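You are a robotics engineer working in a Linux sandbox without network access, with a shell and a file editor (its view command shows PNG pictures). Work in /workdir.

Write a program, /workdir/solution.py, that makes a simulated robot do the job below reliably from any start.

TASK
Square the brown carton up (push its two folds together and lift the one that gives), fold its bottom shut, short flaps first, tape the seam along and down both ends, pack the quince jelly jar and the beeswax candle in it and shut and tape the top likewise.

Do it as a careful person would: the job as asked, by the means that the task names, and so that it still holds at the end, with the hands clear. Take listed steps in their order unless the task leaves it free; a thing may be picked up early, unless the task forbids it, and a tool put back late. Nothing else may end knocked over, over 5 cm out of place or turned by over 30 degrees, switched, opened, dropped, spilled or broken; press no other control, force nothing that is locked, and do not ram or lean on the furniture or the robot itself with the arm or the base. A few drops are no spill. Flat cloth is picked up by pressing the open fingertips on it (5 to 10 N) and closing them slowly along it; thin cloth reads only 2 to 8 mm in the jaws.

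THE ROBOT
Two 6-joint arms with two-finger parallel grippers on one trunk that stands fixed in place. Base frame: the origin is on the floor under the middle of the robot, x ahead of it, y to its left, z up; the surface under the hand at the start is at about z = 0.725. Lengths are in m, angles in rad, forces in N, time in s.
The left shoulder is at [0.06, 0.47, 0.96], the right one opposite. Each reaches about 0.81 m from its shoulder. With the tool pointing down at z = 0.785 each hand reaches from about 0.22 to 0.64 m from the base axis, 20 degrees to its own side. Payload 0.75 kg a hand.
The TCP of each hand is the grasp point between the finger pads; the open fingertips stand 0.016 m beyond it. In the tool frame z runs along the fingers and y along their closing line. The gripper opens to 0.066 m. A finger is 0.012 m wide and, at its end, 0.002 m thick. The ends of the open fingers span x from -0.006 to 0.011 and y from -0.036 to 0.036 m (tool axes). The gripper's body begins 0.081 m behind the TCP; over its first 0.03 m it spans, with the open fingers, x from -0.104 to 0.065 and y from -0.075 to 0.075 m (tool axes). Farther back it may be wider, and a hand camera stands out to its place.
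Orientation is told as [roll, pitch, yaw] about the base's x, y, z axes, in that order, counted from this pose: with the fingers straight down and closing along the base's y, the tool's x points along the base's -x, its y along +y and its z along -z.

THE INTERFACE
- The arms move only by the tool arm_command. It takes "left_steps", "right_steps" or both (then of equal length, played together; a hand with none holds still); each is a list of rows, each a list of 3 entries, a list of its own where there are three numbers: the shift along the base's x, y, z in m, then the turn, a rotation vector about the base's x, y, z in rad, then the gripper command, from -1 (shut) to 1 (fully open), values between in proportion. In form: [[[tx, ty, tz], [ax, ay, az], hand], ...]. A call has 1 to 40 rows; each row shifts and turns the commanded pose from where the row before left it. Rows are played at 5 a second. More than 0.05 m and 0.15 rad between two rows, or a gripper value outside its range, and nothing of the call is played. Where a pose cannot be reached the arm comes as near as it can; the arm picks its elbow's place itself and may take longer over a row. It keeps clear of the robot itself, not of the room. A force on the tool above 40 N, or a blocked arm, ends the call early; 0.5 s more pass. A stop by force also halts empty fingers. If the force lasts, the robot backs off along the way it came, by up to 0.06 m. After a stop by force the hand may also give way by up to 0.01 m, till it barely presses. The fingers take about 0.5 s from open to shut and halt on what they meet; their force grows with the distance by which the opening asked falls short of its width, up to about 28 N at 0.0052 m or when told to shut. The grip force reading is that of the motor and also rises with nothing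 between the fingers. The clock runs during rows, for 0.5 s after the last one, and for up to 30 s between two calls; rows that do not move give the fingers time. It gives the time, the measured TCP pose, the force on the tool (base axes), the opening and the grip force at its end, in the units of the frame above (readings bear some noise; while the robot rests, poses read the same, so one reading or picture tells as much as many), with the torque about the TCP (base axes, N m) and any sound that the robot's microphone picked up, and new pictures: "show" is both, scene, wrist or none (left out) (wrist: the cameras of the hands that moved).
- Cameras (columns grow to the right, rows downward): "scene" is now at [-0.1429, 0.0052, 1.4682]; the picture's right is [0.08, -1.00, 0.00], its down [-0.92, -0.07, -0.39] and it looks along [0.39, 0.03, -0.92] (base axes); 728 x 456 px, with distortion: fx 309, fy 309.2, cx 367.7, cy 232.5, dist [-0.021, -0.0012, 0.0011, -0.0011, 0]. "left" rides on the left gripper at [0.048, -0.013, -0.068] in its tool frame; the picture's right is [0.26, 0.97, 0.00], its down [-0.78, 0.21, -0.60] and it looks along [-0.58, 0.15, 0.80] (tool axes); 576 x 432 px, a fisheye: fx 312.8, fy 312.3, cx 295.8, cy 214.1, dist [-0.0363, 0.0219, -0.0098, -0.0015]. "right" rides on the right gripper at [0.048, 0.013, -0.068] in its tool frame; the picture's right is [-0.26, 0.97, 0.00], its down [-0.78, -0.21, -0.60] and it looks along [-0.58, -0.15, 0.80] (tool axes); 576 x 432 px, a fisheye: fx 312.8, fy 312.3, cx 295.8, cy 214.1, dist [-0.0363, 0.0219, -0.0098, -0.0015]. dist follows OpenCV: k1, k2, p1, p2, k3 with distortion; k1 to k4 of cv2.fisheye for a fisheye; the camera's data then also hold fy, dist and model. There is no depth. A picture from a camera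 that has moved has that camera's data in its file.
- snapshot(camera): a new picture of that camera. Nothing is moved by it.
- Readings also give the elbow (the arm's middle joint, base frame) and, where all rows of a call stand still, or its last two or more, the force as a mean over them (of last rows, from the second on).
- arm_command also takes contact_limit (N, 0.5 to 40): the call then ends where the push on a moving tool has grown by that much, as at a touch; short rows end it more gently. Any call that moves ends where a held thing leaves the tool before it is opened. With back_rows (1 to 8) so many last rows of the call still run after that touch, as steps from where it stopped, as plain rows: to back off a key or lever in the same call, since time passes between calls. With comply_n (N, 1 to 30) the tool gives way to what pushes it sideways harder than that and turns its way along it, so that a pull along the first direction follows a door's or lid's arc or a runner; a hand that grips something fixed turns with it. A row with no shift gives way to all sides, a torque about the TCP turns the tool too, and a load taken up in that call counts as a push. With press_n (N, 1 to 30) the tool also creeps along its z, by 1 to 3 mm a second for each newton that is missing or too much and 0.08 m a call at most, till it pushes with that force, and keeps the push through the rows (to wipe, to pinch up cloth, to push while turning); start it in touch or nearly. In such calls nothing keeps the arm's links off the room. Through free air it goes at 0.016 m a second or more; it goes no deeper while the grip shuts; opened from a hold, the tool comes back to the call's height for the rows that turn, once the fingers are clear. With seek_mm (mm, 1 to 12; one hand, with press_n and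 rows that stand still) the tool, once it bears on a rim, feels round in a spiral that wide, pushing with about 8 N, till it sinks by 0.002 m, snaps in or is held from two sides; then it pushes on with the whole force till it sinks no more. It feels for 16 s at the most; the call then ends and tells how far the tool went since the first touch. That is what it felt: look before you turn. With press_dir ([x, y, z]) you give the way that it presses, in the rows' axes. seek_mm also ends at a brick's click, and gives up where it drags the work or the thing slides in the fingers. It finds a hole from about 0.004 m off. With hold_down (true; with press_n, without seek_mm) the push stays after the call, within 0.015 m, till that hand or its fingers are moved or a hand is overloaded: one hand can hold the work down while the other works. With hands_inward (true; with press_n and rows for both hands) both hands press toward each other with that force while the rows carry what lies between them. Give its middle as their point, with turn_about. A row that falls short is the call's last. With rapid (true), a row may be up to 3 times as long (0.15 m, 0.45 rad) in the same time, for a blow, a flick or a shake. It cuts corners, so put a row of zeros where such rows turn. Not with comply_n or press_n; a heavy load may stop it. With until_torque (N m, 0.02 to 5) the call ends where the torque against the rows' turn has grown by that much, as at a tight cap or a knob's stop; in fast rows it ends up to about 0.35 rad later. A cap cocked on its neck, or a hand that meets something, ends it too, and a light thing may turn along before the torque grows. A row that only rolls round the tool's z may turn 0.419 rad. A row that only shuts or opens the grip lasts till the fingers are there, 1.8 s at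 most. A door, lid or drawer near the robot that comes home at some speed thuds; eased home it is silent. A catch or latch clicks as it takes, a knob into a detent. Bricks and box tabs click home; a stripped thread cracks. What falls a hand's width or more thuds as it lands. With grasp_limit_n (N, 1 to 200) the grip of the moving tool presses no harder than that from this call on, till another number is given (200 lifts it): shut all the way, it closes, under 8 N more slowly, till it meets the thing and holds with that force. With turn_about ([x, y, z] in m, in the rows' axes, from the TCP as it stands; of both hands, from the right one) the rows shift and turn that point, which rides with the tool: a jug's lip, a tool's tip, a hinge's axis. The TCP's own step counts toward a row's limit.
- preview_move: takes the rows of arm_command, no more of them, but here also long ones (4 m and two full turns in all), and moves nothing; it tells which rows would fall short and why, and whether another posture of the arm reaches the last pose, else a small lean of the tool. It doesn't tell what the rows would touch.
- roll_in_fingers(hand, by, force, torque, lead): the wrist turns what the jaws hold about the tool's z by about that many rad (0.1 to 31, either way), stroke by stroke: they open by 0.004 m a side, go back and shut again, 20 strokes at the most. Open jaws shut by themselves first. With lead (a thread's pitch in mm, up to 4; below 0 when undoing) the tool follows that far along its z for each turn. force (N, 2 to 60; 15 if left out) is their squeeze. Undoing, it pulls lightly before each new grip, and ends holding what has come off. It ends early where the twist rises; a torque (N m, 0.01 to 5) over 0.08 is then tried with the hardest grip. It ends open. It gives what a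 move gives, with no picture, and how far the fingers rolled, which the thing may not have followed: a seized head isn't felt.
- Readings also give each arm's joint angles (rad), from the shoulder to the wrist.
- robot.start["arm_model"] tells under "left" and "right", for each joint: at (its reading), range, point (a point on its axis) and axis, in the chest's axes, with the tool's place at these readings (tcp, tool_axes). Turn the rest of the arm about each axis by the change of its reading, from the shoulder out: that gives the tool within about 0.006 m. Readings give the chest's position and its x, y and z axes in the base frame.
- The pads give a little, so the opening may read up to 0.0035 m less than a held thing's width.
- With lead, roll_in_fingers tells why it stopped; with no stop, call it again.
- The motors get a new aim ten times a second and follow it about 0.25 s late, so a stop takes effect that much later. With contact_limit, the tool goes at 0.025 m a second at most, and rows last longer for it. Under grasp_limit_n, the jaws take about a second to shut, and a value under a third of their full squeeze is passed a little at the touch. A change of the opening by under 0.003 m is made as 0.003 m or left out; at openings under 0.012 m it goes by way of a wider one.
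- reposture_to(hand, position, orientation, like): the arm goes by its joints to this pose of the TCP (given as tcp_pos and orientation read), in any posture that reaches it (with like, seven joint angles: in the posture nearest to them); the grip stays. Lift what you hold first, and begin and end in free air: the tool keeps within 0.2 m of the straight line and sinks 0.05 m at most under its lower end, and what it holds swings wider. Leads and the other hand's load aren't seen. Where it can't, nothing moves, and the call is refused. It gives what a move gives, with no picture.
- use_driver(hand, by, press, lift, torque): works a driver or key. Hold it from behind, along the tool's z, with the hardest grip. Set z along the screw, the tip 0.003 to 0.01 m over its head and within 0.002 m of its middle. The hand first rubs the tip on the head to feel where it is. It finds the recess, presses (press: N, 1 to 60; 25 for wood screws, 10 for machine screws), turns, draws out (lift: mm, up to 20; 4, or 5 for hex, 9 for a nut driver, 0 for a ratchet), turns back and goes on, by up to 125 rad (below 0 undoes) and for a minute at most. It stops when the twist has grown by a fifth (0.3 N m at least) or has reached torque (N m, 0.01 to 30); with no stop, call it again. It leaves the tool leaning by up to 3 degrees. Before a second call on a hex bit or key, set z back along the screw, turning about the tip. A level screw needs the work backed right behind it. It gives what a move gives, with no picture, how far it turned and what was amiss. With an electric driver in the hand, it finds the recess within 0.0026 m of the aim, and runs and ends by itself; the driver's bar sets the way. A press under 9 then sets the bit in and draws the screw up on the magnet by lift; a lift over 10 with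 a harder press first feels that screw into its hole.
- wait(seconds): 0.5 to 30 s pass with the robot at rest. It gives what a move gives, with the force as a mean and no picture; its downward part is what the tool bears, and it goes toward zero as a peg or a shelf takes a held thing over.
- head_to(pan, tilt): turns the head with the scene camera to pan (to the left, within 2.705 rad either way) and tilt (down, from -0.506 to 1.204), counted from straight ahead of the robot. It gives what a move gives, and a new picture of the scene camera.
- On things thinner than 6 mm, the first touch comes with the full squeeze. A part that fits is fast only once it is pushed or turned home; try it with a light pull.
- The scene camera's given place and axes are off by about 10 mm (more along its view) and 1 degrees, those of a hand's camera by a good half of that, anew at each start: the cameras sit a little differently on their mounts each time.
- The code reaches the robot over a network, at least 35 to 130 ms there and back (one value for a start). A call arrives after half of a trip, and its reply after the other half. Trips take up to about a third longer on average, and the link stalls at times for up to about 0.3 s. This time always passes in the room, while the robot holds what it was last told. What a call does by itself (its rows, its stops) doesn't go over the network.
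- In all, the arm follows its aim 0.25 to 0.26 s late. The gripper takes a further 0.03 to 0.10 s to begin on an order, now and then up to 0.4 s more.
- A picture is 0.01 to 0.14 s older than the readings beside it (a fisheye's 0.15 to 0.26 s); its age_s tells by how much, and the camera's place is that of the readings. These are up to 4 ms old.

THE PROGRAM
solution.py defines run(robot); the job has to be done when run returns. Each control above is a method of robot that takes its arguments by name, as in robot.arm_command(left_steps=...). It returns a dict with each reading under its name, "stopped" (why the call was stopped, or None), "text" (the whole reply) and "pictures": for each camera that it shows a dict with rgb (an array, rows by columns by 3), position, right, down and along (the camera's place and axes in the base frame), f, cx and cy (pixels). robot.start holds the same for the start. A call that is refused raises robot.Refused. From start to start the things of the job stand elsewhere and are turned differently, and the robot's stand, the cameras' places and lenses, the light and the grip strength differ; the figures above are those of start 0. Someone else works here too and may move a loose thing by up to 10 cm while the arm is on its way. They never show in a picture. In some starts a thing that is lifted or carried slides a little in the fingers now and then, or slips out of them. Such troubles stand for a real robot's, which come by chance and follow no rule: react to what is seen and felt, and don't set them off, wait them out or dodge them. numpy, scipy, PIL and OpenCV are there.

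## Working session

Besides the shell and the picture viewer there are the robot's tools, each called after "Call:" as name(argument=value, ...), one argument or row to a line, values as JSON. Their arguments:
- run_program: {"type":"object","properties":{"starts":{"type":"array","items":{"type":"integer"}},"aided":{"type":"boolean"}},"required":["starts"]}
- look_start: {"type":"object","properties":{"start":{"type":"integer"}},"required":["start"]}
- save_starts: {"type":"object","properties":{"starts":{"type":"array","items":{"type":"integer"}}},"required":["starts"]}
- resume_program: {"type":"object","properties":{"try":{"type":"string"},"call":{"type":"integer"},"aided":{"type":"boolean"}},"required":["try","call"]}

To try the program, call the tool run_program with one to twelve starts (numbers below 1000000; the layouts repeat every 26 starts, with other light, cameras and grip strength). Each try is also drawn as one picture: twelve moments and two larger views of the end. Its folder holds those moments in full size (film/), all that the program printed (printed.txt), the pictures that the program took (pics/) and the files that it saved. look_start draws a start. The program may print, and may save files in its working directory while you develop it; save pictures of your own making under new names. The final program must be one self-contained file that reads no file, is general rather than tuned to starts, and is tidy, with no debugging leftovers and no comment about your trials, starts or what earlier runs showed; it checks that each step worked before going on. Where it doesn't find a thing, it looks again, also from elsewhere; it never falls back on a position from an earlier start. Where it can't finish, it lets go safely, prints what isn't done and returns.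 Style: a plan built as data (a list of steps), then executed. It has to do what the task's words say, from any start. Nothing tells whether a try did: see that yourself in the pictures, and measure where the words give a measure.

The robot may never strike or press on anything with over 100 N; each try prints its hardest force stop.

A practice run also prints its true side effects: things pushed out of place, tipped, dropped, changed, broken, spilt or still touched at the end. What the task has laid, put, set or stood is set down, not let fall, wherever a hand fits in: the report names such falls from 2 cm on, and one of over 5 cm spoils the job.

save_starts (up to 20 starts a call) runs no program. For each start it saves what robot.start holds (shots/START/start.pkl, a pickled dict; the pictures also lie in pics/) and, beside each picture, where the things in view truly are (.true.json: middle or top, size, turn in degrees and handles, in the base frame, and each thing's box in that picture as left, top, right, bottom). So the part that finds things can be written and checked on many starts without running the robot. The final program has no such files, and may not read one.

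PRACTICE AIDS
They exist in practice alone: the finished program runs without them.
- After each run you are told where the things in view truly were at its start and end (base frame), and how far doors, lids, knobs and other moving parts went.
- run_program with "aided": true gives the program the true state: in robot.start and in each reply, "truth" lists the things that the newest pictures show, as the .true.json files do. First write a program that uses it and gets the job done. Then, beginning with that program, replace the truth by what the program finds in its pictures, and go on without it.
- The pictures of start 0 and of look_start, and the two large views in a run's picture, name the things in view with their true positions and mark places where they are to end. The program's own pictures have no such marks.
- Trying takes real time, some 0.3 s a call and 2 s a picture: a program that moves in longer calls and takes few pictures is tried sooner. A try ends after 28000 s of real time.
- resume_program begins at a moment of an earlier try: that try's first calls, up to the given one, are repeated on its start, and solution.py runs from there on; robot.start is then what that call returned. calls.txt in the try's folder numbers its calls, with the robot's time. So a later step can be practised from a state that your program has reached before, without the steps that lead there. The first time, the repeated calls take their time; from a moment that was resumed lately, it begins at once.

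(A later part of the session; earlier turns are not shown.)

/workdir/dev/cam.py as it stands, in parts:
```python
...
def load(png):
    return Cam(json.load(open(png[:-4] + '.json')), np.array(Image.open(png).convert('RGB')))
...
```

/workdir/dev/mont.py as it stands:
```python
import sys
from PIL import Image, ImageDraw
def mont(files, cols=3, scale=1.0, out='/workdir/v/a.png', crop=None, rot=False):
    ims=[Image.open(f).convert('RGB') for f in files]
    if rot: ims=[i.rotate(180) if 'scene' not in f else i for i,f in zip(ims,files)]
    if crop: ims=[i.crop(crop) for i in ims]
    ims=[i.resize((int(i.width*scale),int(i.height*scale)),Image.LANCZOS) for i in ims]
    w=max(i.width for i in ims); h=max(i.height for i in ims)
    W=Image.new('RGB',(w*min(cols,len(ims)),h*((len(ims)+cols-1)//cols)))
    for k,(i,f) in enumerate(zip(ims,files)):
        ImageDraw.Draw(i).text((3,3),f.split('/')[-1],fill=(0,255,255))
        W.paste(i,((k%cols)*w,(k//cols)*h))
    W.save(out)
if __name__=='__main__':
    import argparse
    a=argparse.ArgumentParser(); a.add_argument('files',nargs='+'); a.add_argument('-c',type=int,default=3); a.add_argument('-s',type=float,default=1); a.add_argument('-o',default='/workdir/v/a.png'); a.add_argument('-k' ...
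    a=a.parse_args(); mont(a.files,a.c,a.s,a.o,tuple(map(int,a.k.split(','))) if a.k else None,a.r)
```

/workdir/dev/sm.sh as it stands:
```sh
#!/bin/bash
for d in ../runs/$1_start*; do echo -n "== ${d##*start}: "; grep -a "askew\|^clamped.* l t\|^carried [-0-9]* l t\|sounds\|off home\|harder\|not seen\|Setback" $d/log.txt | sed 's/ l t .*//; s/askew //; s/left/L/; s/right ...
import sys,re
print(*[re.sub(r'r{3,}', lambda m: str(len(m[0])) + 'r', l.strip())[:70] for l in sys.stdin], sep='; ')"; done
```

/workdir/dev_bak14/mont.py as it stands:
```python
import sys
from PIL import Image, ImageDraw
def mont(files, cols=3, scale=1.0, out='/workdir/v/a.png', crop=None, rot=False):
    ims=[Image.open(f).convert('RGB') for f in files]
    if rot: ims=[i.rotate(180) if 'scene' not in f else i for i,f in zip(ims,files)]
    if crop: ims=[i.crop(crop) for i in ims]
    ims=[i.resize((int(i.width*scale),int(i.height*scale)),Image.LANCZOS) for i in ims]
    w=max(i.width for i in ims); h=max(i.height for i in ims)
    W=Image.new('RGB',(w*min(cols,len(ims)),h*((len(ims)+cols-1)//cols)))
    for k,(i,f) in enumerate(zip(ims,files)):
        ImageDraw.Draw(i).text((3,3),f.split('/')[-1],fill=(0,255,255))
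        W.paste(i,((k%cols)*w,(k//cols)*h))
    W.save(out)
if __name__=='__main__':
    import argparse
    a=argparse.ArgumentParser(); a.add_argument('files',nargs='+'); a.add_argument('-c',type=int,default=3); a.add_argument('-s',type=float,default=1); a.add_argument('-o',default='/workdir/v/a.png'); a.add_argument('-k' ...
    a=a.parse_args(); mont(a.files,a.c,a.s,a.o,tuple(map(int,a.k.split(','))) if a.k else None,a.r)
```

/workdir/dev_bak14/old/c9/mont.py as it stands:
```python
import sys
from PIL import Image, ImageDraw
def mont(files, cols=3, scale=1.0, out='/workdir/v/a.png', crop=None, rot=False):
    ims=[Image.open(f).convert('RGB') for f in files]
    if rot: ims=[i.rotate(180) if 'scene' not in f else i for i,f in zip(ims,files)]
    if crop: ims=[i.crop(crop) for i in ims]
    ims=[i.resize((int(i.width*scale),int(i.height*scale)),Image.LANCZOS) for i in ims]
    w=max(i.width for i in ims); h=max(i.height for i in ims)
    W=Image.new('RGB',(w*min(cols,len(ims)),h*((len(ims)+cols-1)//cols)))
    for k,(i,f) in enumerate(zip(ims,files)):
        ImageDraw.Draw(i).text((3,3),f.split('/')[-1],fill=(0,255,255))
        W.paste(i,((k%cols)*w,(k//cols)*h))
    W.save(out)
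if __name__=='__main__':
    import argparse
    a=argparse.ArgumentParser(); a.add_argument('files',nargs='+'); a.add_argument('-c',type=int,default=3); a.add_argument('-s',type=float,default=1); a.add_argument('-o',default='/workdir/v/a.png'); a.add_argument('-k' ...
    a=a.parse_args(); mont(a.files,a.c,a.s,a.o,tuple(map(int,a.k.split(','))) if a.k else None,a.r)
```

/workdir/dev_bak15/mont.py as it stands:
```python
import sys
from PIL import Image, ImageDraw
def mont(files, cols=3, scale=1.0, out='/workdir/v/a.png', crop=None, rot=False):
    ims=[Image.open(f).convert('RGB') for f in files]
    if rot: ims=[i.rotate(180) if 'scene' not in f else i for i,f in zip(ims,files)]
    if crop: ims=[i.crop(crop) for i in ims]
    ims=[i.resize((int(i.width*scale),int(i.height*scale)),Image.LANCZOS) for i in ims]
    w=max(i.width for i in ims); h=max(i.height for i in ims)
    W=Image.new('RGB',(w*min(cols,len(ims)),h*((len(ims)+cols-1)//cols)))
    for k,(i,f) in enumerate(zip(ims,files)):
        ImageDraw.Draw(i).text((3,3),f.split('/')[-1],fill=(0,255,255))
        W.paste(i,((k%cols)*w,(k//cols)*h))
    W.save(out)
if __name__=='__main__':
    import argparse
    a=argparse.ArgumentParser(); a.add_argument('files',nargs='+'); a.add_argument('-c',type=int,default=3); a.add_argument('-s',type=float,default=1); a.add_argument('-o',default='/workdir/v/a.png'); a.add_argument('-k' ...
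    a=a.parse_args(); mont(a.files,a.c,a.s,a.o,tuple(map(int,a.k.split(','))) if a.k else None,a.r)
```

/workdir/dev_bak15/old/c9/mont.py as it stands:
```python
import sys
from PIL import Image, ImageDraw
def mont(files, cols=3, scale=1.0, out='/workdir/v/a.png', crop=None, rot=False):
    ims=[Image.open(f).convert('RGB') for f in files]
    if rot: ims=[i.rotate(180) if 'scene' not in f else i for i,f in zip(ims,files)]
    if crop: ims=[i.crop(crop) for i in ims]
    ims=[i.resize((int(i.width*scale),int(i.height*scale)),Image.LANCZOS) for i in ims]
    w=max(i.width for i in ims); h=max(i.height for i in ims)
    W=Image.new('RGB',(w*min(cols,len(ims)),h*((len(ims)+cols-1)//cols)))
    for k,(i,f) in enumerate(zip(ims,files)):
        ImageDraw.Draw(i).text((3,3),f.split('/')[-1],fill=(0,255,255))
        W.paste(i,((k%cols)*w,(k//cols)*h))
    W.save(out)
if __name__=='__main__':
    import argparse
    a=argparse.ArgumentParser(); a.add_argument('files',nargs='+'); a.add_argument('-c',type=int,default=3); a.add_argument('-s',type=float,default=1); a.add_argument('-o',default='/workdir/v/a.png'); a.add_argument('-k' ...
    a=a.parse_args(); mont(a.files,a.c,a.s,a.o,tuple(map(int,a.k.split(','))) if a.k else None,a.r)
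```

Call:
run_program(
  starts=[26,29,32,34,36,37,39,40],
  aided=true,
)

```text
start 26: the program ran to its end; ended at 1180 s after 704 calls; force stops 0; side effects: none; picture: runs/097_start26/film.png
truly, at the start (base frame, m): brown carton middle [0.354, 0.005, 0.727], turned -75.0 degrees; quince jelly jar middle [0.427, 0.326, 0.763], turned -84.0 degrees; brown carton inside top [0.311, -0.007, 0.793], turned -75.0 degrees; beeswax candle middle [0.337, 0.317, 0.76], turned 6.0 degrees; gift tray middle [0.382, 0.321, 0.732], turned -84.0 degrees; brown carton left bottom flap middle [0.268, 0.018, 0.733], turned to 0.0 degrees (shut 90.0, open 0.0); brown carton front bottom flap middle [0.273, -0.017, 0.727], turned to 0.0 degrees (shut 90.0, open 0.0); brown carton left wall middle [0.345, 0.039, 0.733], turned to 2.0 degrees (shut 90.0, open 0.0); brown carton back bottom flap middle [0.306, -0.142, 0.735], turned to 0.0 degrees (shut 90.0, open 0.0); brown carton back wall middle [0.387, -0.121, 0.735], turned to 178.0 degrees (shut 90.0, open 0.0); brown carton left top flap middle [0.423, 0.059, 0.733], turned to 0.0 degrees (shut 90.0, open 0.0); brown carton front top flap middle [0.435, 0.026, 0.727], turned to 0.0 degrees (shut 90.0, open 0.0); brown carton back top flap middle [0.468, -0.1, 0.735], turned to 0.0 degrees (shut 90.0, open 0.0)
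truly, at the end (base frame, m): brown carton middle [0.466, 0.008, 0.777], turned -38.0 degrees; quince jelly jar middle [0.443, -0.015, 0.762], turned -29.0 degrees; beeswax candle middle [0.409, -0.062, 0.759], turned 60.0 degrees; green tape gun middle [0.383, -0.352, 0.754], turned 0.0 degrees; gift tray middle [0.382, 0.322, 0.732], turned -84.0 degrees; brown carton back wall middle [0.389, -0.101, 0.777], turned to 93.0 degrees (shut 90.0, open 0.0); brown carton back top flap middle [0.409, -0.075, 0.828], turned to 90.7 degrees (shut 90.0, open 0.0); brown carton right top flap middle [0.481, -0.09, 0.816], turned to 103.5 degrees (shut 90.0, open 0.0); brown carton right wall middle [0.508, -0.109, 0.777], turned to 87.0 degrees (shut 90.0, open 0.0); brown carton right bottom flap middle [0.481, -0.09, 0.737], turned to 100.6 degrees (shut 90.0, open 0.0); brown carton back bottom flap middle [0.409, -0.075, 0.727], turned to 90.3 degrees (shut 90.0, open 0.0); brown carton front top flap middle [0.446, -0.018, 0.828], turned to 90.8 degrees (shut 90.0, open 0.0)
truly, parts that move: brown carton left bottom flap turns from 90 (shut) to 0 (open) degrees: 0 at the start, -0.1 to 172 on the way, 100.4 at the end; brown carton front bottom flap turns from 90 (shut) to 0 (open) degrees: 0 at the start, -1.5 to 91.1 on the way, 90.2 at the end; brown carton left wall turns from 90 (shut) to 0 (open) degrees: 2 at the start, 2 to 123.4 on the way, 87 at the end; brown carton back bottom flap turns from 90 (shut) to 0 (open) degrees: 0 at the start, -1.5 to 91 on the way, 90.3 at the end; brown carton back wall turns from 90 (shut) to 0 (open) degrees: 178 at the start, 56.6 to 178 on the way, 93 at the end; brown carton left top flap turns from 90 (shut) to 0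 (open) degrees: 0 at the start, -3.6 to 172 on the way, 104.4 at the end; brown carton front top flap turns from 90 (shut) to 0 (open) degrees: 0 at the start, -10 to 90.8 on the way, 90.8 at the end; brown carton back top flap turns from 90 (shut) to 0 (open) degrees: 0 at the start, -1.5 to 90.8 on the way, 90.7 at the end
>> try 0.0015 0.007 2.0
>> try 0.001 0.006 3.0
>> try 0.0015 0.0085 67.0
Done.

start 29: the program ran to its end; ended at 1025 s after 622 calls; force stops 0; side effects: none; picture: runs/097_start29/film.png
truly, at the start (base frame, m): brown carton middle [0.403, 0.061, 0.727], turned -72.0 degrees; quince jelly jar middle [0.428, 0.298, 0.763], turned -104.0 degrees; brown carton inside top [0.361, 0.047, 0.793], turned -72.0 degrees; beeswax candle middle [0.341, 0.319, 0.76], turned -14.0 degrees; brown carton back bottom flap middle [0.364, -0.089, 0.735], turned to 0.0 degrees (shut 90.0, open 0.0); brown carton front bottom flap middle [0.323, 0.035, 0.727], turned to 0.0 degrees (shut 90.0, open 0.0); brown carton left bottom flap middle [0.316, 0.069, 0.733], turned to 0.0 degrees (shut 90.0, open 0.0); gift tray middle [0.384, 0.308, 0.732], turned -104.0 degrees; brown carton back wall middle [0.444, -0.062, 0.735], turned to 178.0 degrees (shut 90.0, open 0.0); brown carton left wall middle [0.392, 0.095, 0.733], turned to 2.0 degrees (shut 90.0, open 0.0); brown carton back top flap middle [0.523, -0.036, 0.735], turned to 0.0 degrees (shut 90.0, open 0.0); brown carton left top flap middle [0.468, 0.12, 0.733], turned to 0.0 degrees (shut 90.0, open 0.0); brown carton front top flap middle [0.482, 0.088, 0.727], turned to 0.0 degrees (shut 90.0, open 0.0)
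truly, at the end (base frame, m): brown carton middle [0.46, 0.01, 0.777], turned -36.0 degrees; quince jelly jar middle [0.445, -0.023, 0.762], turned -48.0 degrees; beeswax candle middle [0.405, -0.073, 0.759], turned 42.0 degrees; green tape gun middle [0.345, -0.382, 0.754], turned -11.0 degrees; gift tray middle [0.384, 0.308, 0.732], turned -104.0 degrees; brown carton back wall middle [0.388, -0.103, 0.777], turned to 92.9 degrees (shut 90.0, open 0.0); brown carton back top flap middle [0.407, -0.076, 0.828], turned to 90.6 degrees (shut 90.0, open 0.0); brown carton right top flap middle [0.48, -0.088, 0.817], turned to 102.9 degrees (shut 90.0, open 0.0); brown carton right wall middle [0.507, -0.106, 0.777], turned to 87.1 degrees (shut 90.0, open 0.0); brown carton back bottom flap middle [0.407, -0.076, 0.727], turned to 90.3 degrees (shut 90.0, open 0.0); brown carton right bottom flap middle [0.48, -0.088, 0.737], turned to 100.9 degrees (shut 90.0, open 0.0); brown carton front top flap middle [0.441, -0.017, 0.828], turned to 90.8 degrees (shut 90.0, open 0.0); brown carton left top flap middle [0.368, -0.004, 0.815], turned to 105.6 degrees (shut 90.0, open 0.0)
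truly, parts that move: brown carton back bottom flap turns from 90 (shut) to 0 (open) degrees: 0 at the start, 0 to 90.9 on the way, 90.3 at the end; brown carton front bottom flap turns from 90 (shut) to 0 (open) degrees: 0 at the start, 0 to 91 on the way, 90.1 at the end; brown carton left bottom flap turns from 90 (shut) to 0 (open) degrees: 0 at the start, -1.2 to 172 on the way, 100.6 at the end; brown carton back wall turns from 90 (shut) to 0 (open) degrees: 178 at the start, 56.2 to 178 on the way, 92.9 at the end; brown carton left wall turns from 90 (shut) to 0 (open) degrees: 2 at the start, 2 to 123.8 on the way, 87.1 at the end; brown carton back top flap turns from 90 (shut) to 0 (open) degrees: 0 at the start, -0.9 to 90.8 on the way, 90.6 at the end; brown carton left top flap turns from 90 (shut) to 0 (open) degrees: 0 at the start, -0.6 to 172 on the way, 105.6 at the end; brown carton front top flap turns from 90 (shut) to 0 (open) degrees: 0 at the start, -12.3 to 90.8 on the way, 90.8 at the end
>> try 0.0015 0.007 71.0
Done.

start 32: the program ran to its end; ended at 534 s after 259 calls; force stops 0; side effects: none; picture: runs/097_start32/film.png
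truly, at the start (base frame, m): brown carton middle [0.403, 0.039, 0.727], turned -118.0 degrees; quince jelly jar middle [0.442, 0.322, 0.763], turned -76.0 degrees; brown carton inside top [0.363, 0.06, 0.793], turned -118.0 degrees; beeswax candle middle [0.354, 0.301, 0.76], turned 14.0 degrees; brown carton back wall middle [0.343, -0.076, 0.735], turned to 178.0 degrees (shut 90.0, open 0.0); brown carton back bottom flap middle [0.268, -0.037, 0.735], turned to 0.0 degrees (shut 90.0, open 0.0); gift tray middle [0.398, 0.311, 0.732], turned -76.0 degrees; brown carton left wall middle [0.419, 0.071, 0.733], turned to 2.0 degrees (shut 90.0, open 0.0); brown carton front bottom flap middle [0.329, 0.078, 0.727], turned to 0.0 degrees (shut 90.0, open 0.0); brown carton left bottom flap middle [0.348, 0.108, 0.733], turned to 0.0 degrees (shut 90.0, open 0.0); brown carton back top flap middle [0.417, -0.115, 0.735], turned to 0.0 degrees (shut 90.0, open 0.0); brown carton front top flap middle [0.477, 0.0, 0.727], turned to 0.0 degrees (shut 90.0, open 0.0); brown carton left top flap middle [0.49, 0.033, 0.733], turned to 0.0 degrees (shut 90.0, open 0.0); green tape gun middle [0.375, -0.339, 0.754], turned 4.0 degrees; carton leaflet middle [0.758, 0.024, 0.858], turned -91.0 degrees
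truly, at the end (base frame, m): brown carton middle [0.34, -0.099, 0.841], turned -37.0 degrees; quince jelly jar middle [0.442, 0.322, 0.763], turned -76.0 degrees; beeswax candle middle [0.354, 0.301, 0.76], turned 14.0 degrees; gift tray middle [0.398, 0.311, 0.732], turned -76.0 degrees; green tape gun middle [0.605, -0.346, 0.774], turned 146.0 degrees; brown carton front bottom flap middle [0.356, -0.078, 0.912], turned to 53.6 degrees (shut 90.0, open 0.0); brown carton right bottom flap middle [0.439, -0.088, 0.88], turned to 104.0 degrees (shut 90.0, open 0.0); brown carton right wall middle [0.464, -0.109, 0.841], turned to 86.9 degrees (shut 90.0, open 0.0); brown carton front top flap middle [0.339, -0.1, 0.758], turned to -0.7 degrees (shut 90.0, open 0.0); brown carton right top flap middle [0.464, -0.109, 0.762], turned to 0.0 degrees (shut 90.0, open 0.0); brown carton back bottom flap middle [0.409, -0.018, 0.912], turned to 53.3 degrees (shut 90.0, open 0.0); brown carton left bottom flap middle [0.325, -0.008, 0.88], turned to 104.2 degrees (shut 90.0, open 0.0); brown carton left wall middle [0.301, 0.013, 0.841], turned to 86.9 degrees (shut 90.0, open 0.0); brown carton back wall middle [0.425, 0.004, 0.841], turned to 93.1 degrees (shut 90.0, open 0.0)
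truly, parts that move: brown carton back wall turns from 90 (shut) to 0 (open) degrees: 178 at the start, 54.6 to 178 on the way, 93.1 at the end; brown carton back bottom flap turns from 90 (shut) to 0 (open) degrees: 0 at the start, 0 to 91 on the way, 53.3 at the end; brown carton left wall turns from 90 (shut) to 0 (open) degrees: 2 at the start, 2 to 125.4 on the way, 86.9 at the end; brown carton front bottom flap turns from 90 (shut) to 0 (open) degrees: 0 at the start, 0 to 91.1 on the way, 53.6 at the end; brown carton left bottom flap turns from 90 (shut) to 0 (open) degrees: 0 at the start, 0 to 172 on the way, 104.2 at the end; brown carton back top flap turns from 90 (shut) to 0 (open) degrees: 0 at the start, -1.5 to 5.6 on the way, 1.4 at the end; brown carton front top flap turns from 90 (shut) to 0 (open) degrees: 0 at the start, -3 to 3.3 on the way, -0.7 at the end; brown carton left top flap turns from 90 (shut) to 0 (open) degrees: 0 at the start, 0 to 0 on the way, -0 at the end
>> try 0.0015 0.007 68.0
Setback (take the tape gun): stopped in row 8 (right hand): the held thing left the tool; the commanded pose is now the measured one
Setback (take the tape gun): the tape gun is not to be seen
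Setback (take the tape gun): the tape gun is not to be seen
Setback (take the tape gun): the tape gun is not to be seen
Setback (take the tape gun): the tape gun is not to be seen
Not done: take the tape gun; tape the far end of the bottom; tape the seam of the bottom; tape the near end of the bottom; put the tape gun back; check the tape

start 34: the program ran to its end; ended at 1038 s after 627 calls; force stops 0; side effects: none; picture: runs/097_start34/film.png
truly, at the start (base frame, m): brown carton middle [0.386, 0.057, 0.727], turned -76.0 degrees; quince jelly jar middle [0.441, 0.309, 0.763], turned -73.0 degrees; brown carton inside top [0.343, 0.047, 0.793], turned -76.0 degrees; beeswax candle middle [0.355, 0.283, 0.76], turned 17.0 degrees; gift tray middle [0.398, 0.296, 0.732], turned -73.0 degrees; brown carton back bottom flap middle [0.336, -0.089, 0.735], turned to 0.0 degrees (shut 90.0, open 0.0); brown carton front bottom flap middle [0.305, 0.037, 0.727], turned to 0.0 degrees (shut 90.0, open 0.0); brown carton left bottom flap middle [0.3, 0.072, 0.733], turned to 0.0 degrees (shut 90.0, open 0.0); brown carton back wall middle [0.417, -0.069, 0.735], turned to 178.0 degrees (shut 90.0, open 0.0); brown carton left wall middle [0.378, 0.091, 0.733], turned to 2.0 degrees (shut 90.0, open 0.0); brown carton left top flap middle [0.456, 0.11, 0.733], turned to 0.0 degrees (shut 90.0, open 0.0); brown carton back top flap middle [0.499, -0.049, 0.735], turned to 0.0 degrees (shut 90.0, open 0.0); brown carton front top flap middle [0.468, 0.077, 0.727], turned to 0.0 degrees (shut 90.0, open 0.0)
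truly, at the end (base frame, m): brown carton middle [0.463, 0.0, 0.777], turned -39.0 degrees; quince jelly jar middle [0.447, -0.027, 0.762], turned -17.0 degrees; beeswax candle middle [0.414, -0.072, 0.759], turned 72.0 degrees; green tape gun middle [0.345, -0.377, 0.754], turned -24.0 degrees; gift tray middle [0.398, 0.296, 0.732], turned -73.0 degrees; brown carton back wall middle [0.384, -0.108, 0.777], turned to 93.0 degrees (shut 90.0, open 0.0); brown carton back top flap middle [0.405, -0.082, 0.828], turned to 90.7 degrees (shut 90.0, open 0.0); brown carton right top flap middle [0.477, -0.099, 0.817], turned to 103.1 degrees (shut 90.0, open 0.0); brown carton right wall middle [0.503, -0.118, 0.777], turned to 87.0 degrees (shut 90.0, open 0.0); brown carton right bottom flap middle [0.477, -0.099, 0.737], turned to 100.4 degrees (shut 90.0, open 0.0); brown carton back bottom flap middle [0.405, -0.082, 0.727], turned to 90.2 degrees (shut 90.0, open 0.0); brown carton front top flap middle [0.442, -0.026, 0.828], turned to 90.8 degrees (shut 90.0, open 0.0); brown carton left top flap middle [0.37, -0.009, 0.816], turned to 103.7 degrees (shut 90.0, open 0.0)
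truly, parts that move: brown carton back bottom flap turns from 90 (shut) to 0 (open) degrees: 0 at the start, -0.1 to 90.9 on the way, 90.2 at the end; brown carton front bottom flap turns from 90 (shut) to 0 (open) degrees: 0 at the start, -0.2 to 90.9 on the way, 90 at the end; brown carton left bottom flap turns from 90 (shut) to 0 (open) degrees: 0 at the start, -0.8 to 172 on the way, 100 at the end; brown carton back wall turns from 90 (shut) to 0 (open) degrees: 178 at the start, 55.9 to 178 on the way, 93 at the end; brown carton left wall turns from 90 (shut) to 0 (open) degrees: 2 at the start, 2 to 124.1 on the way, 87 at the end; brown carton left top flap turns from 90 (shut) to 0 (open) degrees: 0 at the start, -2.7 to 172 on the way, 103.7 at the end; brown carton back top flap turns from 90 (shut) to 0 (open) degrees: 0 at the start, -0.9 to 90.9 on the way, 90.7 at the end; brown carton front top flap turns from 90 (shut) to 0 (open) degrees: 0 at the start, -10.4 to 90.8 on the way, 90.8 at the end
>> try 0.0015 0.007 70.0
Done.

start 36: the program ran to its end; ended at 1027 s after 615 calls; force stops 0; side effects: none; picture: runs/097_start36/film.png
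truly, at the start (base frame, m): brown carton middle [0.342, 0.02, 0.727], turned -69.0 degrees; quince jelly jar middle [0.439, 0.288, 0.763], turned -85.0 degrees; brown carton inside top [0.301, 0.004, 0.793], turned -69.0 degrees; beeswax candle middle [0.349, 0.281, 0.76], turned 5.0 degrees; brown carton front bottom flap middle [0.264, -0.01, 0.727], turned to 0.0 degrees (shut 90.0, open 0.0); brown carton left bottom flap middle [0.255, 0.024, 0.733], turned to 0.0 degrees (shut 90.0, open 0.0); brown carton back bottom flap middle [0.31, -0.132, 0.735], turned to 0.0 degrees (shut 90.0, open 0.0); brown carton left wall middle [0.33, 0.052, 0.733], turned to 2.0 degrees (shut 90.0, open 0.0); brown carton back wall middle [0.389, -0.102, 0.735], turned to 178.0 degrees (shut 90.0, open 0.0); gift tray middle [0.394, 0.284, 0.732], turned -85.0 degrees; brown carton front top flap middle [0.421, 0.05, 0.727], turned to 0.0 degrees (shut 90.0, open 0.0); brown carton left top flap middle [0.404, 0.081, 0.733], turned to 0.0 degrees (shut 90.0, open 0.0); brown carton back top flap middle [0.467, -0.072, 0.735], turned to 0.0 degrees (shut 90.0, open 0.0); green tape gun middle [0.352, -0.358, 0.754], turned -17.0 degrees
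truly, at the end (base frame, m): brown carton middle [0.467, 0.013, 0.777], turned -38.0 degrees; quince jelly jar middle [0.444, -0.013, 0.762], turned -31.0 degrees; beeswax candle middle [0.406, -0.059, 0.759], turned 59.0 degrees; green tape gun middle [0.349, -0.363, 0.754], turned -18.0 degrees; gift tray middle [0.394, 0.285, 0.732], turned -85.0 degrees; brown carton back wall middle [0.389, -0.096, 0.777], turned to 93.0 degrees (shut 90.0, open 0.0); brown carton back top flap middle [0.409, -0.07, 0.828], turned to 90.7 degrees (shut 90.0, open 0.0); brown carton right top flap middle [0.481, -0.086, 0.816], turned to 103.3 degrees (shut 90.0, open 0.0); brown carton right wall middle [0.508, -0.105, 0.777], turned to 87.0 degrees (shut 90.0, open 0.0); brown carton right bottom flap middle [0.481, -0.086, 0.737], turned to 100.6 degrees (shut 90.0, open 0.0); brown carton back bottom flap middle [0.409, -0.07, 0.727], turned to 90.4 degrees (shut 90.0, open 0.0); brown carton front top flap middle [0.446, -0.013, 0.828], turned to 90.8 degrees (shut 90.0, open 0.0)
truly, parts that move: brown carton front bottom flap turns from 90 (shut) to 0 (open) degrees: 0 at the start, -1.2 to 91.2 on the way, 90.3 at the end; brown carton left bottom flap turns from 90 (shut) to 0 (open) degrees: 0 at the start, 0 to 172 on the way, 100.7 at the end; brown carton back bottom flap turns from 90 (shut) to 0 (open) degrees: 0 at the start, -1.2 to 91.2 on the way, 90.4 at the end; brown carton left wall turns from 90 (shut) to 0 (open) degrees: 2 at the start, 2 to 120.7 on the way, 87 at the end; brown carton back wall turns from 90 (shut) to 0 (open) degrees: 178 at the start, 59.3 to 178 on the way, 93 at the end; brown carton front top flap turns from 90 (shut) to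 0 (open) degrees: 0 at the start, -9.2 to 90.8 on the way, 90.8 at the end; brown carton left top flap turns from 90 (shut) to 0 (open) degrees: 0 at the start, -0.8 to 172 on the way, 103.5 at the end; brown carton back top flap turns from 90 (shut) to 0 (open) degrees: 0 at the start, -1.5 to 90.9 on the way, 90.7 at the end
>> try 0.0015 0.007 68.0
Done.

start 37: the program ran to its end; ended at 796 s after 460 calls; force stops 1, the hardest at 45 N; side effects: gift carton left top is still touched; gift carton right top is still touched; picture: runs/097_start37/film.png
truly, at the start (base frame, m): brown carton middle [0.399, 0.006, 0.727], turned -116.0 degrees; quince jelly jar middle [0.428, 0.285, 0.763], turned -90.0 degrees; brown carton inside top [0.359, 0.025, 0.793], turned -116.0 degrees; beeswax candle middle [0.338, 0.284, 0.76], turned 0.0 degrees; brown carton back bottom flap middle [0.267, -0.075, 0.735], turned to 0.0 degrees (shut 90.0, open 0.0); brown carton back wall middle [0.342, -0.111, 0.735], turned to 178.0 degrees (shut 90.0, open 0.0); gift tray middle [0.383, 0.285, 0.732], turned -90.0 degrees; brown carton front bottom flap middle [0.323, 0.042, 0.727], turned to 0.0 degrees (shut 90.0, open 0.0); brown carton left bottom flap middle [0.342, 0.072, 0.733], turned to 0.0 degrees (shut 90.0, open 0.0); brown carton left wall middle [0.414, 0.037, 0.733], turned to 2.0 degrees (shut 90.0, open 0.0); brown carton back top flap middle [0.418, -0.148, 0.735], turned to 0.0 degrees (shut 90.0, open 0.0); brown carton front top flap middle [0.474, -0.031, 0.727], turned to 0.0 degrees (shut 90.0, open 0.0); brown carton left top flap middle [0.486, 0.002, 0.733], turned to 0.0 degrees (shut 90.0, open 0.0); green tape gun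 middle [0.373, -0.318, 0.754], turned 0.0 degrees
truly, at the end (base frame, m): brown carton middle [0.594, 0.134, 0.794], turned -83.0 degrees; quince jelly jar middle [0.428, 0.285, 0.763], turned -90.0 degrees; beeswax candle middle [0.338, 0.284, 0.76], turned 0.0 degrees; brown carton right top flap middle [0.543, 0.009, 0.854], turned to 1.5 degrees (shut 90.0, open 0.0); brown carton left top flap middle [0.517, 0.206, 0.891], turned to 2.3 degrees (shut 90.0, open 0.0); brown carton back top flap middle [0.467, 0.096, 0.876], turned to 4.1 degrees (shut 90.0, open 0.0); brown carton right wall middle [0.541, 0.023, 0.776], turned to 87.0 degrees (shut 90.0, open 0.0); brown carton front top flap middle [0.597, 0.119, 0.876], turned to -0.6 degrees (shut 90.0, open 0.0); brown carton back wall middle [0.462, 0.11, 0.794], turned to 93.0 degrees (shut 90.0, open 0.0); brown carton left wall middle [0.515, 0.221, 0.812], turned to 87.0 degrees (shut 90.0, open 0.0); brown carton back bottom flap middle [0.493, 0.123, 0.744], turned to 90.7 degrees (shut 90.0, open 0.0); brown carton front bottom flap middle [0.559, 0.139, 0.745], turned to 90.5 degrees (shut 90.0, open 0.0); brown carton left bottom flap middle [0.519, 0.197, 0.766], turned to 99.5 degrees (shut 90.0, open 0.0); carton leaflet middle [0.768, 0.111, 0.858], turned -80.0 degrees; gift tray middle [0.383, 0.285, 0.732], turned -90.0 degrees; green tape gun middle [0.37, -0.325, 0.754], turned 0.0 degrees
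truly, parts that move: brown carton back bottom flap turns from 90 (shut) to 0 (open) degrees: 0 at the start, 0 to 90.9 on the way, 90.7 at the end; brown carton back wall turns from 90 (shut) to 0 (open) degrees: 178 at the start, 55.2 to 178 on the way, 93 at the end; brown carton front bottom flap turns from 90 (shut) to 0 (open) degrees: 0 at the start, 0 to 91 on the way, 90.5 at the end; brown carton left bottom flap turns from 90 (shut) to 0 (open) degrees: 0 at the start, 0 to 172 on the way, 99.5 at the end; brown carton left wall turns from 90 (shut) to 0 (open) degrees: 2 at the start, 2 to 124.8 on the way, 87 at the end; brown carton back top flap turns from 90 (shut) to 0 (open) degrees: 0 at the start, -2.1 to 19 on the way, 4.1 at the end; brown carton front top flap turns from 90 (shut) to 0 (open) degrees: 0 at the start, -12.2 to 4.6 on the way, -0.6 at the end; brown carton left top flap turns from 90 (shut) to 0 (open) degrees: 0 at the start, 0 to 2.9 on the way, 2.3 at the end
>> try 0.0015 0.007 72.0
Setback (lay it on its side): stopped in row 6 (left hand): the force on the tool passed its limit at 45 N (the readings are from after the stop); the commanded
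Setback (lay it on its side): the end walls were missed
Setback (set the carton straight): the end walls were missed
Setback (set the carton straight): the end walls were missed
Setback (set the carton straight): the end walls were missed
Setback (set the carton straight): the end walls were missed
Setback (set the carton straight): stopped in row 5 (right hand): the arm was blocked (hand on something outside); the commanded pose is now the measured one

start 39: the program ran to its end; ended at 564 s after 269 calls; force stops 0; side effects: none; picture: runs/097_start39/film.png
truly, at the start (base frame, m): brown carton middle [0.392, 0.045, 0.727], turned -80.0 degrees; quince jelly jar middle [0.444, 0.289, 0.763], turned -99.0 degrees; brown carton inside top [0.349, 0.037, 0.793], turned -80.0 degrees; beeswax candle middle [0.355, 0.303, 0.76], turned -9.0 degrees; brown carton front bottom flap middle [0.31, 0.03, 0.727], turned to 0.0 degrees (shut 90.0, open 0.0); brown carton left bottom flap middle [0.308, 0.065, 0.733], turned to 0.0 degrees (shut 90.0, open 0.0); brown carton back bottom flap middle [0.333, -0.098, 0.735], turned to 0.0 degrees (shut 90.0, open 0.0); brown carton left wall middle [0.386, 0.079, 0.733], turned to 2.0 degrees (shut 90.0, open 0.0); brown carton back wall middle [0.415, -0.083, 0.735], turned to 178.0 degrees (shut 90.0, open 0.0); gift tray middle [0.4, 0.296, 0.732], turned -99.0 degrees; brown carton left top flap middle [0.465, 0.093, 0.733], turned to 0.0 degrees (shut 90.0, open 0.0); brown carton front top flap middle [0.475, 0.059, 0.727], turned to 0.0 degrees (shut 90.0, open 0.0); brown carton back top flap middle [0.498, -0.068, 0.735], turned to 0.0 degrees (shut 90.0, open 0.0); green tape gun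 middle [0.381, -0.356, 0.754], turned -5.0 degrees; carton leaflet middle [0.696, 0.099, 0.858], turned -90.0 degrees
truly, at the end (base frame, m): brown carton middle [0.346, -0.128, 0.841], turned -32.0 degrees; quince jelly jar middle [0.444, 0.289, 0.763], turned -99.0 degrees; beeswax candle middle [0.355, 0.303, 0.76], turned -9.0 degrees; green tape gun middle [0.426, -0.516, 0.753], turned 142.0 degrees; gift tray middle [0.4, 0.296, 0.732], turned -99.0 degrees; brown carton front bottom flap middle [0.361, -0.106, 0.912], turned to 53.5 degrees (shut 90.0, open 0.0); brown carton right bottom flap middle [0.445, -0.11, 0.881], turned to 103.3 degrees (shut 90.0, open 0.0); brown carton right wall middle [0.471, -0.128, 0.841], turned to 86.9 degrees (shut 90.0, open 0.0); brown carton front top flap middle [0.346, -0.129, 0.758], turned to -0.5 degrees (shut 90.0, open 0.0); brown carton right top flap middle [0.471, -0.129, 0.762], turned to 0.0 degrees (shut 90.0, open 0.0); brown carton back bottom flap middle [0.409, -0.042, 0.912], turned to 53.3 degrees (shut 90.0, open 0.0); brown carton left bottom flap middle [0.325, -0.038, 0.881], turned to 103.4 degrees (shut 90.0, open 0.0); brown carton left wall middle [0.299, -0.019, 0.841], turned to 86.9 degrees (shut 90.0, open 0.0); brown carton back wall middle [0.424, -0.019, 0.841], turned to 93.1 degrees (shut 90.0, open 0.0)
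truly, parts that move: brown carton front bottom flap turns from 90 (shut) to 0 (open) degrees: 0 at the start, 0 to 91 on the way, 53.5 at the end; brown carton left bottom flap turns from 90 (shut) to 0 (open) degrees: 0 at the start, 0 to 172 on the way, 103.4 at the end; brown carton back bottom flap turns from 90 (shut) to 0 (open) degrees: 0 at the start, 0 to 91 on the way, 53.3 at the end; brown carton left wall turns from 90 (shut) to 0 (open) degrees: 2 at the start, 2 to 122.8 on the way, 86.9 at the end; brown carton back wall turns from 90 (shut) to 0 (open) degrees: 178 at the start, 57.2 to 178 on the way, 93.1 at the end; brown carton left top flap turns from 90 (shut) to 0 (open) degrees: 0 at the start, 0 to 0 on the way, -0 at the end; brown carton front top flap turns from 90 (shut) to 0 (open) degrees: 0 at the start, -3.3 to 3.6 on the way, -0.5 at the end; brown carton back top flap turns from 90 (shut) to 0 (open) degrees: 0 at the start, -1.8 to 6.4 on the way, 1.4 at the end
>> try 0.0015 0.007 69.0
Setback (take the tape gun): stopped in row 6 (right hand): the held thing left the tool; the commanded pose is now the measured one
Setback (take the tape gun): the tape gun is not to be seen
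Setback (take the tape gun): the tape gun is not to be seen
Setback (take the tape gun): the tape gun is not to be seen
Setback (take the tape gun): the tape gun is not to be seen
Not done: take the tape gun; tape the far end of the bottom; tape the seam of the bottom; tape the near end of the bottom; put the tape gun back; check the tape

start 40: the program ran to its end; ended at 1011 s after 622 calls; force stops 1, the hardest at 44 N; side effects: none; picture: runs/097_start40/film.png
truly, at the start (base frame, m): brown carton middle [0.412, 0.036, 0.727], turned -112.0 degrees; quince jelly jar middle [0.439, 0.303, 0.763], turned -81.0 degrees; brown carton inside top [0.37, 0.053, 0.793], turned -112.0 degrees; beeswax candle middle [0.35, 0.289, 0.76], turned 9.0 degrees; gift tray middle [0.394, 0.296, 0.732], turned -81.0 degrees; brown carton back bottom flap middle [0.286, -0.054, 0.735], turned to 0.0 degrees (shut 90.0, open 0.0); brown carton back wall middle [0.364, -0.084, 0.735], turned to 178.0 degrees (shut 90.0, open 0.0); brown carton front bottom flap middle [0.334, 0.067, 0.727], turned to 0.0 degrees (shut 90.0, open 0.0); brown carton left bottom flap middle [0.351, 0.098, 0.733], turned to 0.0 degrees (shut 90.0, open 0.0); brown carton left wall middle [0.425, 0.069, 0.733], turned to 2.0 degrees (shut 90.0, open 0.0); brown carton back top flap middle [0.442, -0.115, 0.735], turned to 0.0 degrees (shut 90.0, open 0.0); brown carton front top flap middle [0.49, 0.005, 0.727], turned to 0.0 degrees (shut 90.0, open 0.0); brown carton left top flap middle [0.499, 0.039, 0.733], turned to 0.0 degrees (shut 90.0, open 0.0)
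truly, at the end (base frame, m): brown carton middle [0.466, 0.012, 0.777], turned -36.0 degrees; quince jelly jar middle [0.445, -0.021, 0.762], turned -26.0 degrees; beeswax candle middle [0.41, -0.067, 0.759], turned 64.0 degrees; green tape gun middle [0.37, -0.359, 0.754], turned -6.0 degrees; gift tray middle [0.394, 0.296, 0.732], turned -81.0 degrees; brown carton back wall middle [0.392, -0.1, 0.777], turned to 92.8 degrees (shut 90.0, open 0.0); brown carton back top flap middle [0.412, -0.073, 0.828], turned to 90.5 degrees (shut 90.0, open 0.0); brown carton right top flap middle [0.484, -0.086, 0.817], turned to 102.9 degrees (shut 90.0, open 0.0); brown carton right wall middle [0.511, -0.104, 0.777], turned to 87.2 degrees (shut 90.0, open 0.0); brown carton back bottom flap middle [0.412, -0.073, 0.727], turned to 90.3 degrees (shut 90.0, open 0.0); brown carton right bottom flap middle [0.484, -0.085, 0.736], turned to 100.0 degrees (shut 90.0, open 0.0); brown carton front top flap middle [0.446, -0.015, 0.828], turned to 90.9 degrees (shut 90.0, open 0.0); brown carton left top flap middle [0.373, -0.001, 0.815], turned to 106.3 degrees (shut 90.0, open 0.0)
truly, parts that move: brown carton back bottom flap turns from 90 (shut) to 0 (open) degrees: 0 at the start, -1.5 to 91 on the way, 90.3 at the end; brown carton back wall turns from 90 (shut) to 0 (open) degrees: 178 at the start, 55.2 to 178 on the way, 92.8 at the end; brown carton front bottom flap turns from 90 (shut) to 0 (open) degrees: 0 at the start, -1.5 to 91.1 on the way, 90.1 at the end; brown carton left bottom flap turns from 90 (shut) to 0 (open) degrees: 0 at the start, -0.1 to 172 on the way, 99.8 at the end; brown carton left wall turns from 90 (shut) to 0 (open) degrees: 2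 at the start, 2 to 124.8 on the way, 87.2 at the end; brown carton back top flap turns from 90 (shut) to 0 (open) degrees: 0 at the start, -0.8 to 90.8 on the way, 90.5 at the end; brown carton front top flap turns from 90 (shut) to 0 (open) degrees: 0 at the start, -9.9 to 90.9 on the way, 90.9 at the end; brown carton left top flap turns from 90 (shut) to 0 (open) degrees: 0 at the start, -1 to 172 on the way, 106.3 at the end
>> try 0.0015 0.007 73.0
Setback (lay it on its side): stopped in row 6 (right hand): the force on the tool passed its limit at 44 N (the readings are from after the stop); the commande
Done.
```

```bash
cd /workdir/dev; ./sm.sh 097; for s in 32 39; do awk '/STEP 10 /,/STEP 8 /' ../runs/097_start$s/log.txt | head -8 | cut -c1-200; done; cat > t55.py <<'E'
import pickle, sys, glob, numpy as np
L = pickle.load(open(glob.glob('../runs/' + sys.argv[1])[0] + '/log.pkl', 'rb'))
k = next(i for i, (n, kw, r) in enumerate(L) if 'left the tool' in (r.get('stopped') or ''))
for i in range(k - 3, k + 5):
    n, kw, r = L[i]; g = [t for t in r.get('truth') or [] if 'gun' in t['name']]
    print(i, n[:4], r.get('clock'), len(kw.get('right_steps', [])), r.get('right_tcp_pos'), r.get('right_opening'), r.get('right_grasp_force'), r.get('heard'), [(t['centre'], t['yaw'], t['tilt'], t['foot_top_z']) for t in g])
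E
python3 t55.py 097_start32; python3 t55.py 097_start39; python3 t55.py 091_start22; python3 mont.py $(ls ../runs/097_start32/pics/*scene.png | tail -1) $(ls ../runs/097_start39/pics/*scene.png | tail -1) -c 2 -s 1
```

```text
== 26: L -1.4; L -1.5; R -1.1; R -1.0; sounds 21rs; g 7 mm; c8; c4; c4; k3; k3; k4; c35; c15; c4; c3; k4; k4; k3; sounds 21rsrs19rs; g 10 mm
== 29: L 0.0; R -2.8; R -2.8; sounds 20rs; g 4 mm; c9; c3; c3; k4; k6; k5; c34; c13; c5; c5; k8; k7; k7; sounds 20rs20rs; g 3 mm
== 32: L 2.5; L 2.5; R -1.4; R -1.4; Setback (take the tape gun): stopped in row 8 (R hand): the held thing; not seen tape gun q 1.22; Setback (take the tape gun): the tape gun is not to be seen; not seen tape gun q 1.28; Setback (take the tape gun): the tape gun is not to be seen; not seen tape gun q 1.21; Setback (take the tape gun): the tape gun is not to be seen; not seen tape gun q 1.22; Setback (take the tape gun): the tape gun is not to be seen
== 34: L -5.3; L -5.6; R 1.5; R 1.5; sounds 19rs; g 16 mm; c10; c5; c5; k5; k4; k4; c35; c14; c4; c3; k4; k4; k4; sounds 19rsrs19rsrs; g 12 mm
== 36: L 2.6; L 2.9; R -2.1; R -2.0; sounds 19rs; g 7 mm; c10; c3; c3; k3; k3; k4; c34; c13; c5; c4; k5; k4; k3; sounds 19rsrs22rsrs; g 6 mm
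== 37: L 1.3; L 1.3; R -0.6; sounds 22rs; g 8 mm; c10; c2; c2; k4; k5; k5; c34; c12; c3; c2; k7; k5; k5; Setback (lay it on its side): stopped in row 6 (L hand): the force on ; not seen carton q 1.21; not seen carton q 1.24; c27; c-1; c-29; Setback (lay it on its side): the end walls were missed; c5; c-26; Setback (set the carton straight): the end walls were missed; c5; c-26; Setback (set the carton straight): the end walls were missed; c1; c-32; Setback (set the carton straight): the end walls were missed; not seen carton q 1.23; not seen carton q 1.23; c-8; c-42; Setback (set the carton straight): the end walls were missed; c4; c4; k-2; Setback (set the carton straight): stopped in row 5 (R hand): the arm 
== 39: L -1.3; L -1.3; R 3.2; R 3.2; Setback (take the tape gun): stopped in row 6 (R hand): the held thing; not seen tape gun q 1.17; Setback (take the tape gun): the tape gun is not to be seen; not seen tape gun q 1.23; Setback (take the tape gun): the tape gun is not to be seen; not seen tape gun q 1.28; Setback (take the tape gun): the tape gun is not to be seen; not seen tape gun q 1.32; Setback (take the tape gun): the tape gun is not to be seen
== 40: L 1.7; L 1.9; R -0.3; sounds 20rs; g 5 mm; c10; c3; c3; k3; k3; k4; c35; c16; c3; c2; k5; k3; k3; Setback (lay it on its side): stopped in row 6 (R hand): the force on ; h9; sounds 20rstrs20rsrs; g 3 mm
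==== STEP 10 take_gun t 309.5
   seen gun [ 0.393 -0.343  0.754] yaw 4 q 3.85 err [2. 1. 0.] -0 tilt 0
   gun stayed? 0 mm q 3.78
grip r t 328.4 p [ 0.319 -0.359  0.747] e [-0.  0. -0.] [ 0.  0. -0.] F [0.6, 1.3, 0.2] op 0.0218
   )) thud
   STOP stopped in row 8 (right hand): the held thing left the tool; the commanded pose is now the measured one
Setback (take the tape gun): stopped in row 8 (right hand): the held thing left the tool; the commanded pose is now the measured one
   at t 341.2 take_gun:1474 show_gun:1457 move:245 demand:339 demand:102
==== STEP 10 take_gun t 329.7
   seen gun [ 0.399 -0.363  0.754] yaw -4 q 3.76 err [3. 0. 0.] 1 tilt 0
   gun stayed? 0 mm q 3.69
grip r t 348.0 p [ 0.324 -0.368  0.746] e [ 0.  0. -1.] [ 0. -0.  0.] F [-1.5, -1.0, 2.2] op 0.0224
   STOP stopped in row 6 (right hand): the held thing left the tool; the commanded pose is now the measured one
Setback (take the tape gun): stopped in row 6 (right hand): the held thing left the tool; the commanded pose is now the measured one
   at t 360.5 take_gun:1474 show_gun:1457 move:245 demand:339 demand:102
   TRUE wall 87 b[104 103 90 89] t[0 ? 2 -0] ton [0.348, -0.119, 0.841] y-36.0 t90
107 arm_ 215.1 1 [0.3505, -0.1581, 0.9392] 0.066 0.0 None [([0.375, -0.339, 0.754], 4.0, 0, [0.725, 0.783])]
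108 arm_ 220.1 22 [0.3496, -0.1, 0.877] 0.066 0.1 None [([0.375, -0.339, 0.754], 4.0, 0, [0.725, 0.783])]
109 arm_ 223.5 5 [0.3444, -0.0949, 0.8769] 0.0334 2.2 None [([0.375, -0.339, 0.754], 4.0, 0, [0.725, 0.783])]
110 arm_ 225.1 5 [0.3486, -0.0994, 0.8762] 0.0162 5.0 None [([0.375, -0.339, 0.754], 4.0, 0, [0.725, 0.783])]
111 arm_ 227.4 5 [0.3526, -0.1035, 0.8763] 0.0065 24.6 None [([0.375, -0.339, 0.754], 4.0, 0, [0.725, 0.783])]
112 arm_ 232.0 20 [0.4845, -0.1036, 0.8762] 0.0065 25.1 None [([0.375, -0.339, 0.754], 4.0, 0, [0.725, 0.783])]
113 arm_ 233.8 3 [0.4843, -0.1034, 0.8764] 0.0466 0.6 None [([0.375, -0.339, 0.754], 4.0, 0, [0.725, 0.783])]
114 arm_ 236.0 8 [0.486, -0.105, 0.9769] 0.0556 0.0 None [([0.375, -0.339, 0.754], 4.0, 0, [0.725, 0.783])]
174 arm_ 351.9 16 [0.3833, -0.3746, 0.8716] 0.0226 11.1 None [([0.436, -0.363, 0.839], -6.0, 42, [0.709, 0.968])]
175 arm_ 353.5 5 [0.3833, -0.3746, 0.8717] 0.0222 31.7 None [([0.436, -0.363, 0.839], -6.0, 42, [0.709, 0.968])]
176 arm_ 358.3 21 [0.4863, -0.4036, 0.9802] 0.0218 30.6 None [([0.506, -0.41, 0.926], 106.0, 99, [0.768, 1.085])]
177 arm_ 360.5 10 [0.4988, -0.3294, 1.0525] 0.0 25.7 None [([0.445, -0.442, 0.752], 152.0, 176, [0.713, 0.792])]
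178 snap None 0 None None None None [([0.444, -0.444, 0.753], 152.0, 174, [0.711, 0.795])]
179 wait 361.8 0 [0.4988, -0.3294, 1.0525] 0.0 25.8 None [([0.445, -0.443, 0.752], 151.0, 176, [0.712, 0.793])]
180 arm_ 363.0 3 [0.4993, -0.3293, 1.0512] 0.0 26.1 None [([0.444, -0.444, 0.752], 151.0, 175, [0.711, 0.794])]
181 arm_ 370.9 36 [0.3499, -0.4251, 0.9843] 0.0 25.7 None [([0.444, -0.446, 0.752], 151.0, 176, [0.713, 0.792])]
93 arm_ 180.6 1 [0.3314, -0.1529, 0.9354] 0.0655 0.0 None [([0.378, -0.259, 0.754], -9.0, 0, [0.725, 0.783])]
94 arm_ 185.7 22 [0.3324, -0.0947, 0.8751] 0.0657 0.6 None [([0.378, -0.259, 0.754], -9.0, 0, [0.725, 0.783])]
95 arm_ 188.5 5 [0.3265, -0.0901, 0.8747] 0.034 1.2 None [([0.378, -0.259, 0.754], -9.0, 0, [0.725, 0.783])]
96 arm_ 190.7 5 [0.3297, -0.0933, 0.8743] 0.0165 3.7 None [([0.378, -0.259, 0.754], -9.0, 0, [0.725, 0.783])]
97 arm_ 193.1 5 [0.3348, -0.098, 0.8738] 0.0076 17.4 None [([0.378, -0.259, 0.754], -9.0, 0, [0.725, 0.783])]
98 arm_ 197.7 20 [0.4897, -0.1091, 0.8738] 0.007 15.9 None [([0.378, -0.259, 0.754], -9.0, 0, [0.725, 0.783])]
99 arm_ 199.1 3 [0.4875, -0.1075, 0.8669] 0.0462 0.1 None [([0.378, -0.259, 0.754], -9.0, 0, [0.725, 0.783])]
100 arm_ 201.5 8 [0.4875, -0.1065, 0.9737] 0.056 0.0 None [([0.378, -0.259, 0.754], -9.0, 0, [0.725, 0.783])]
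```

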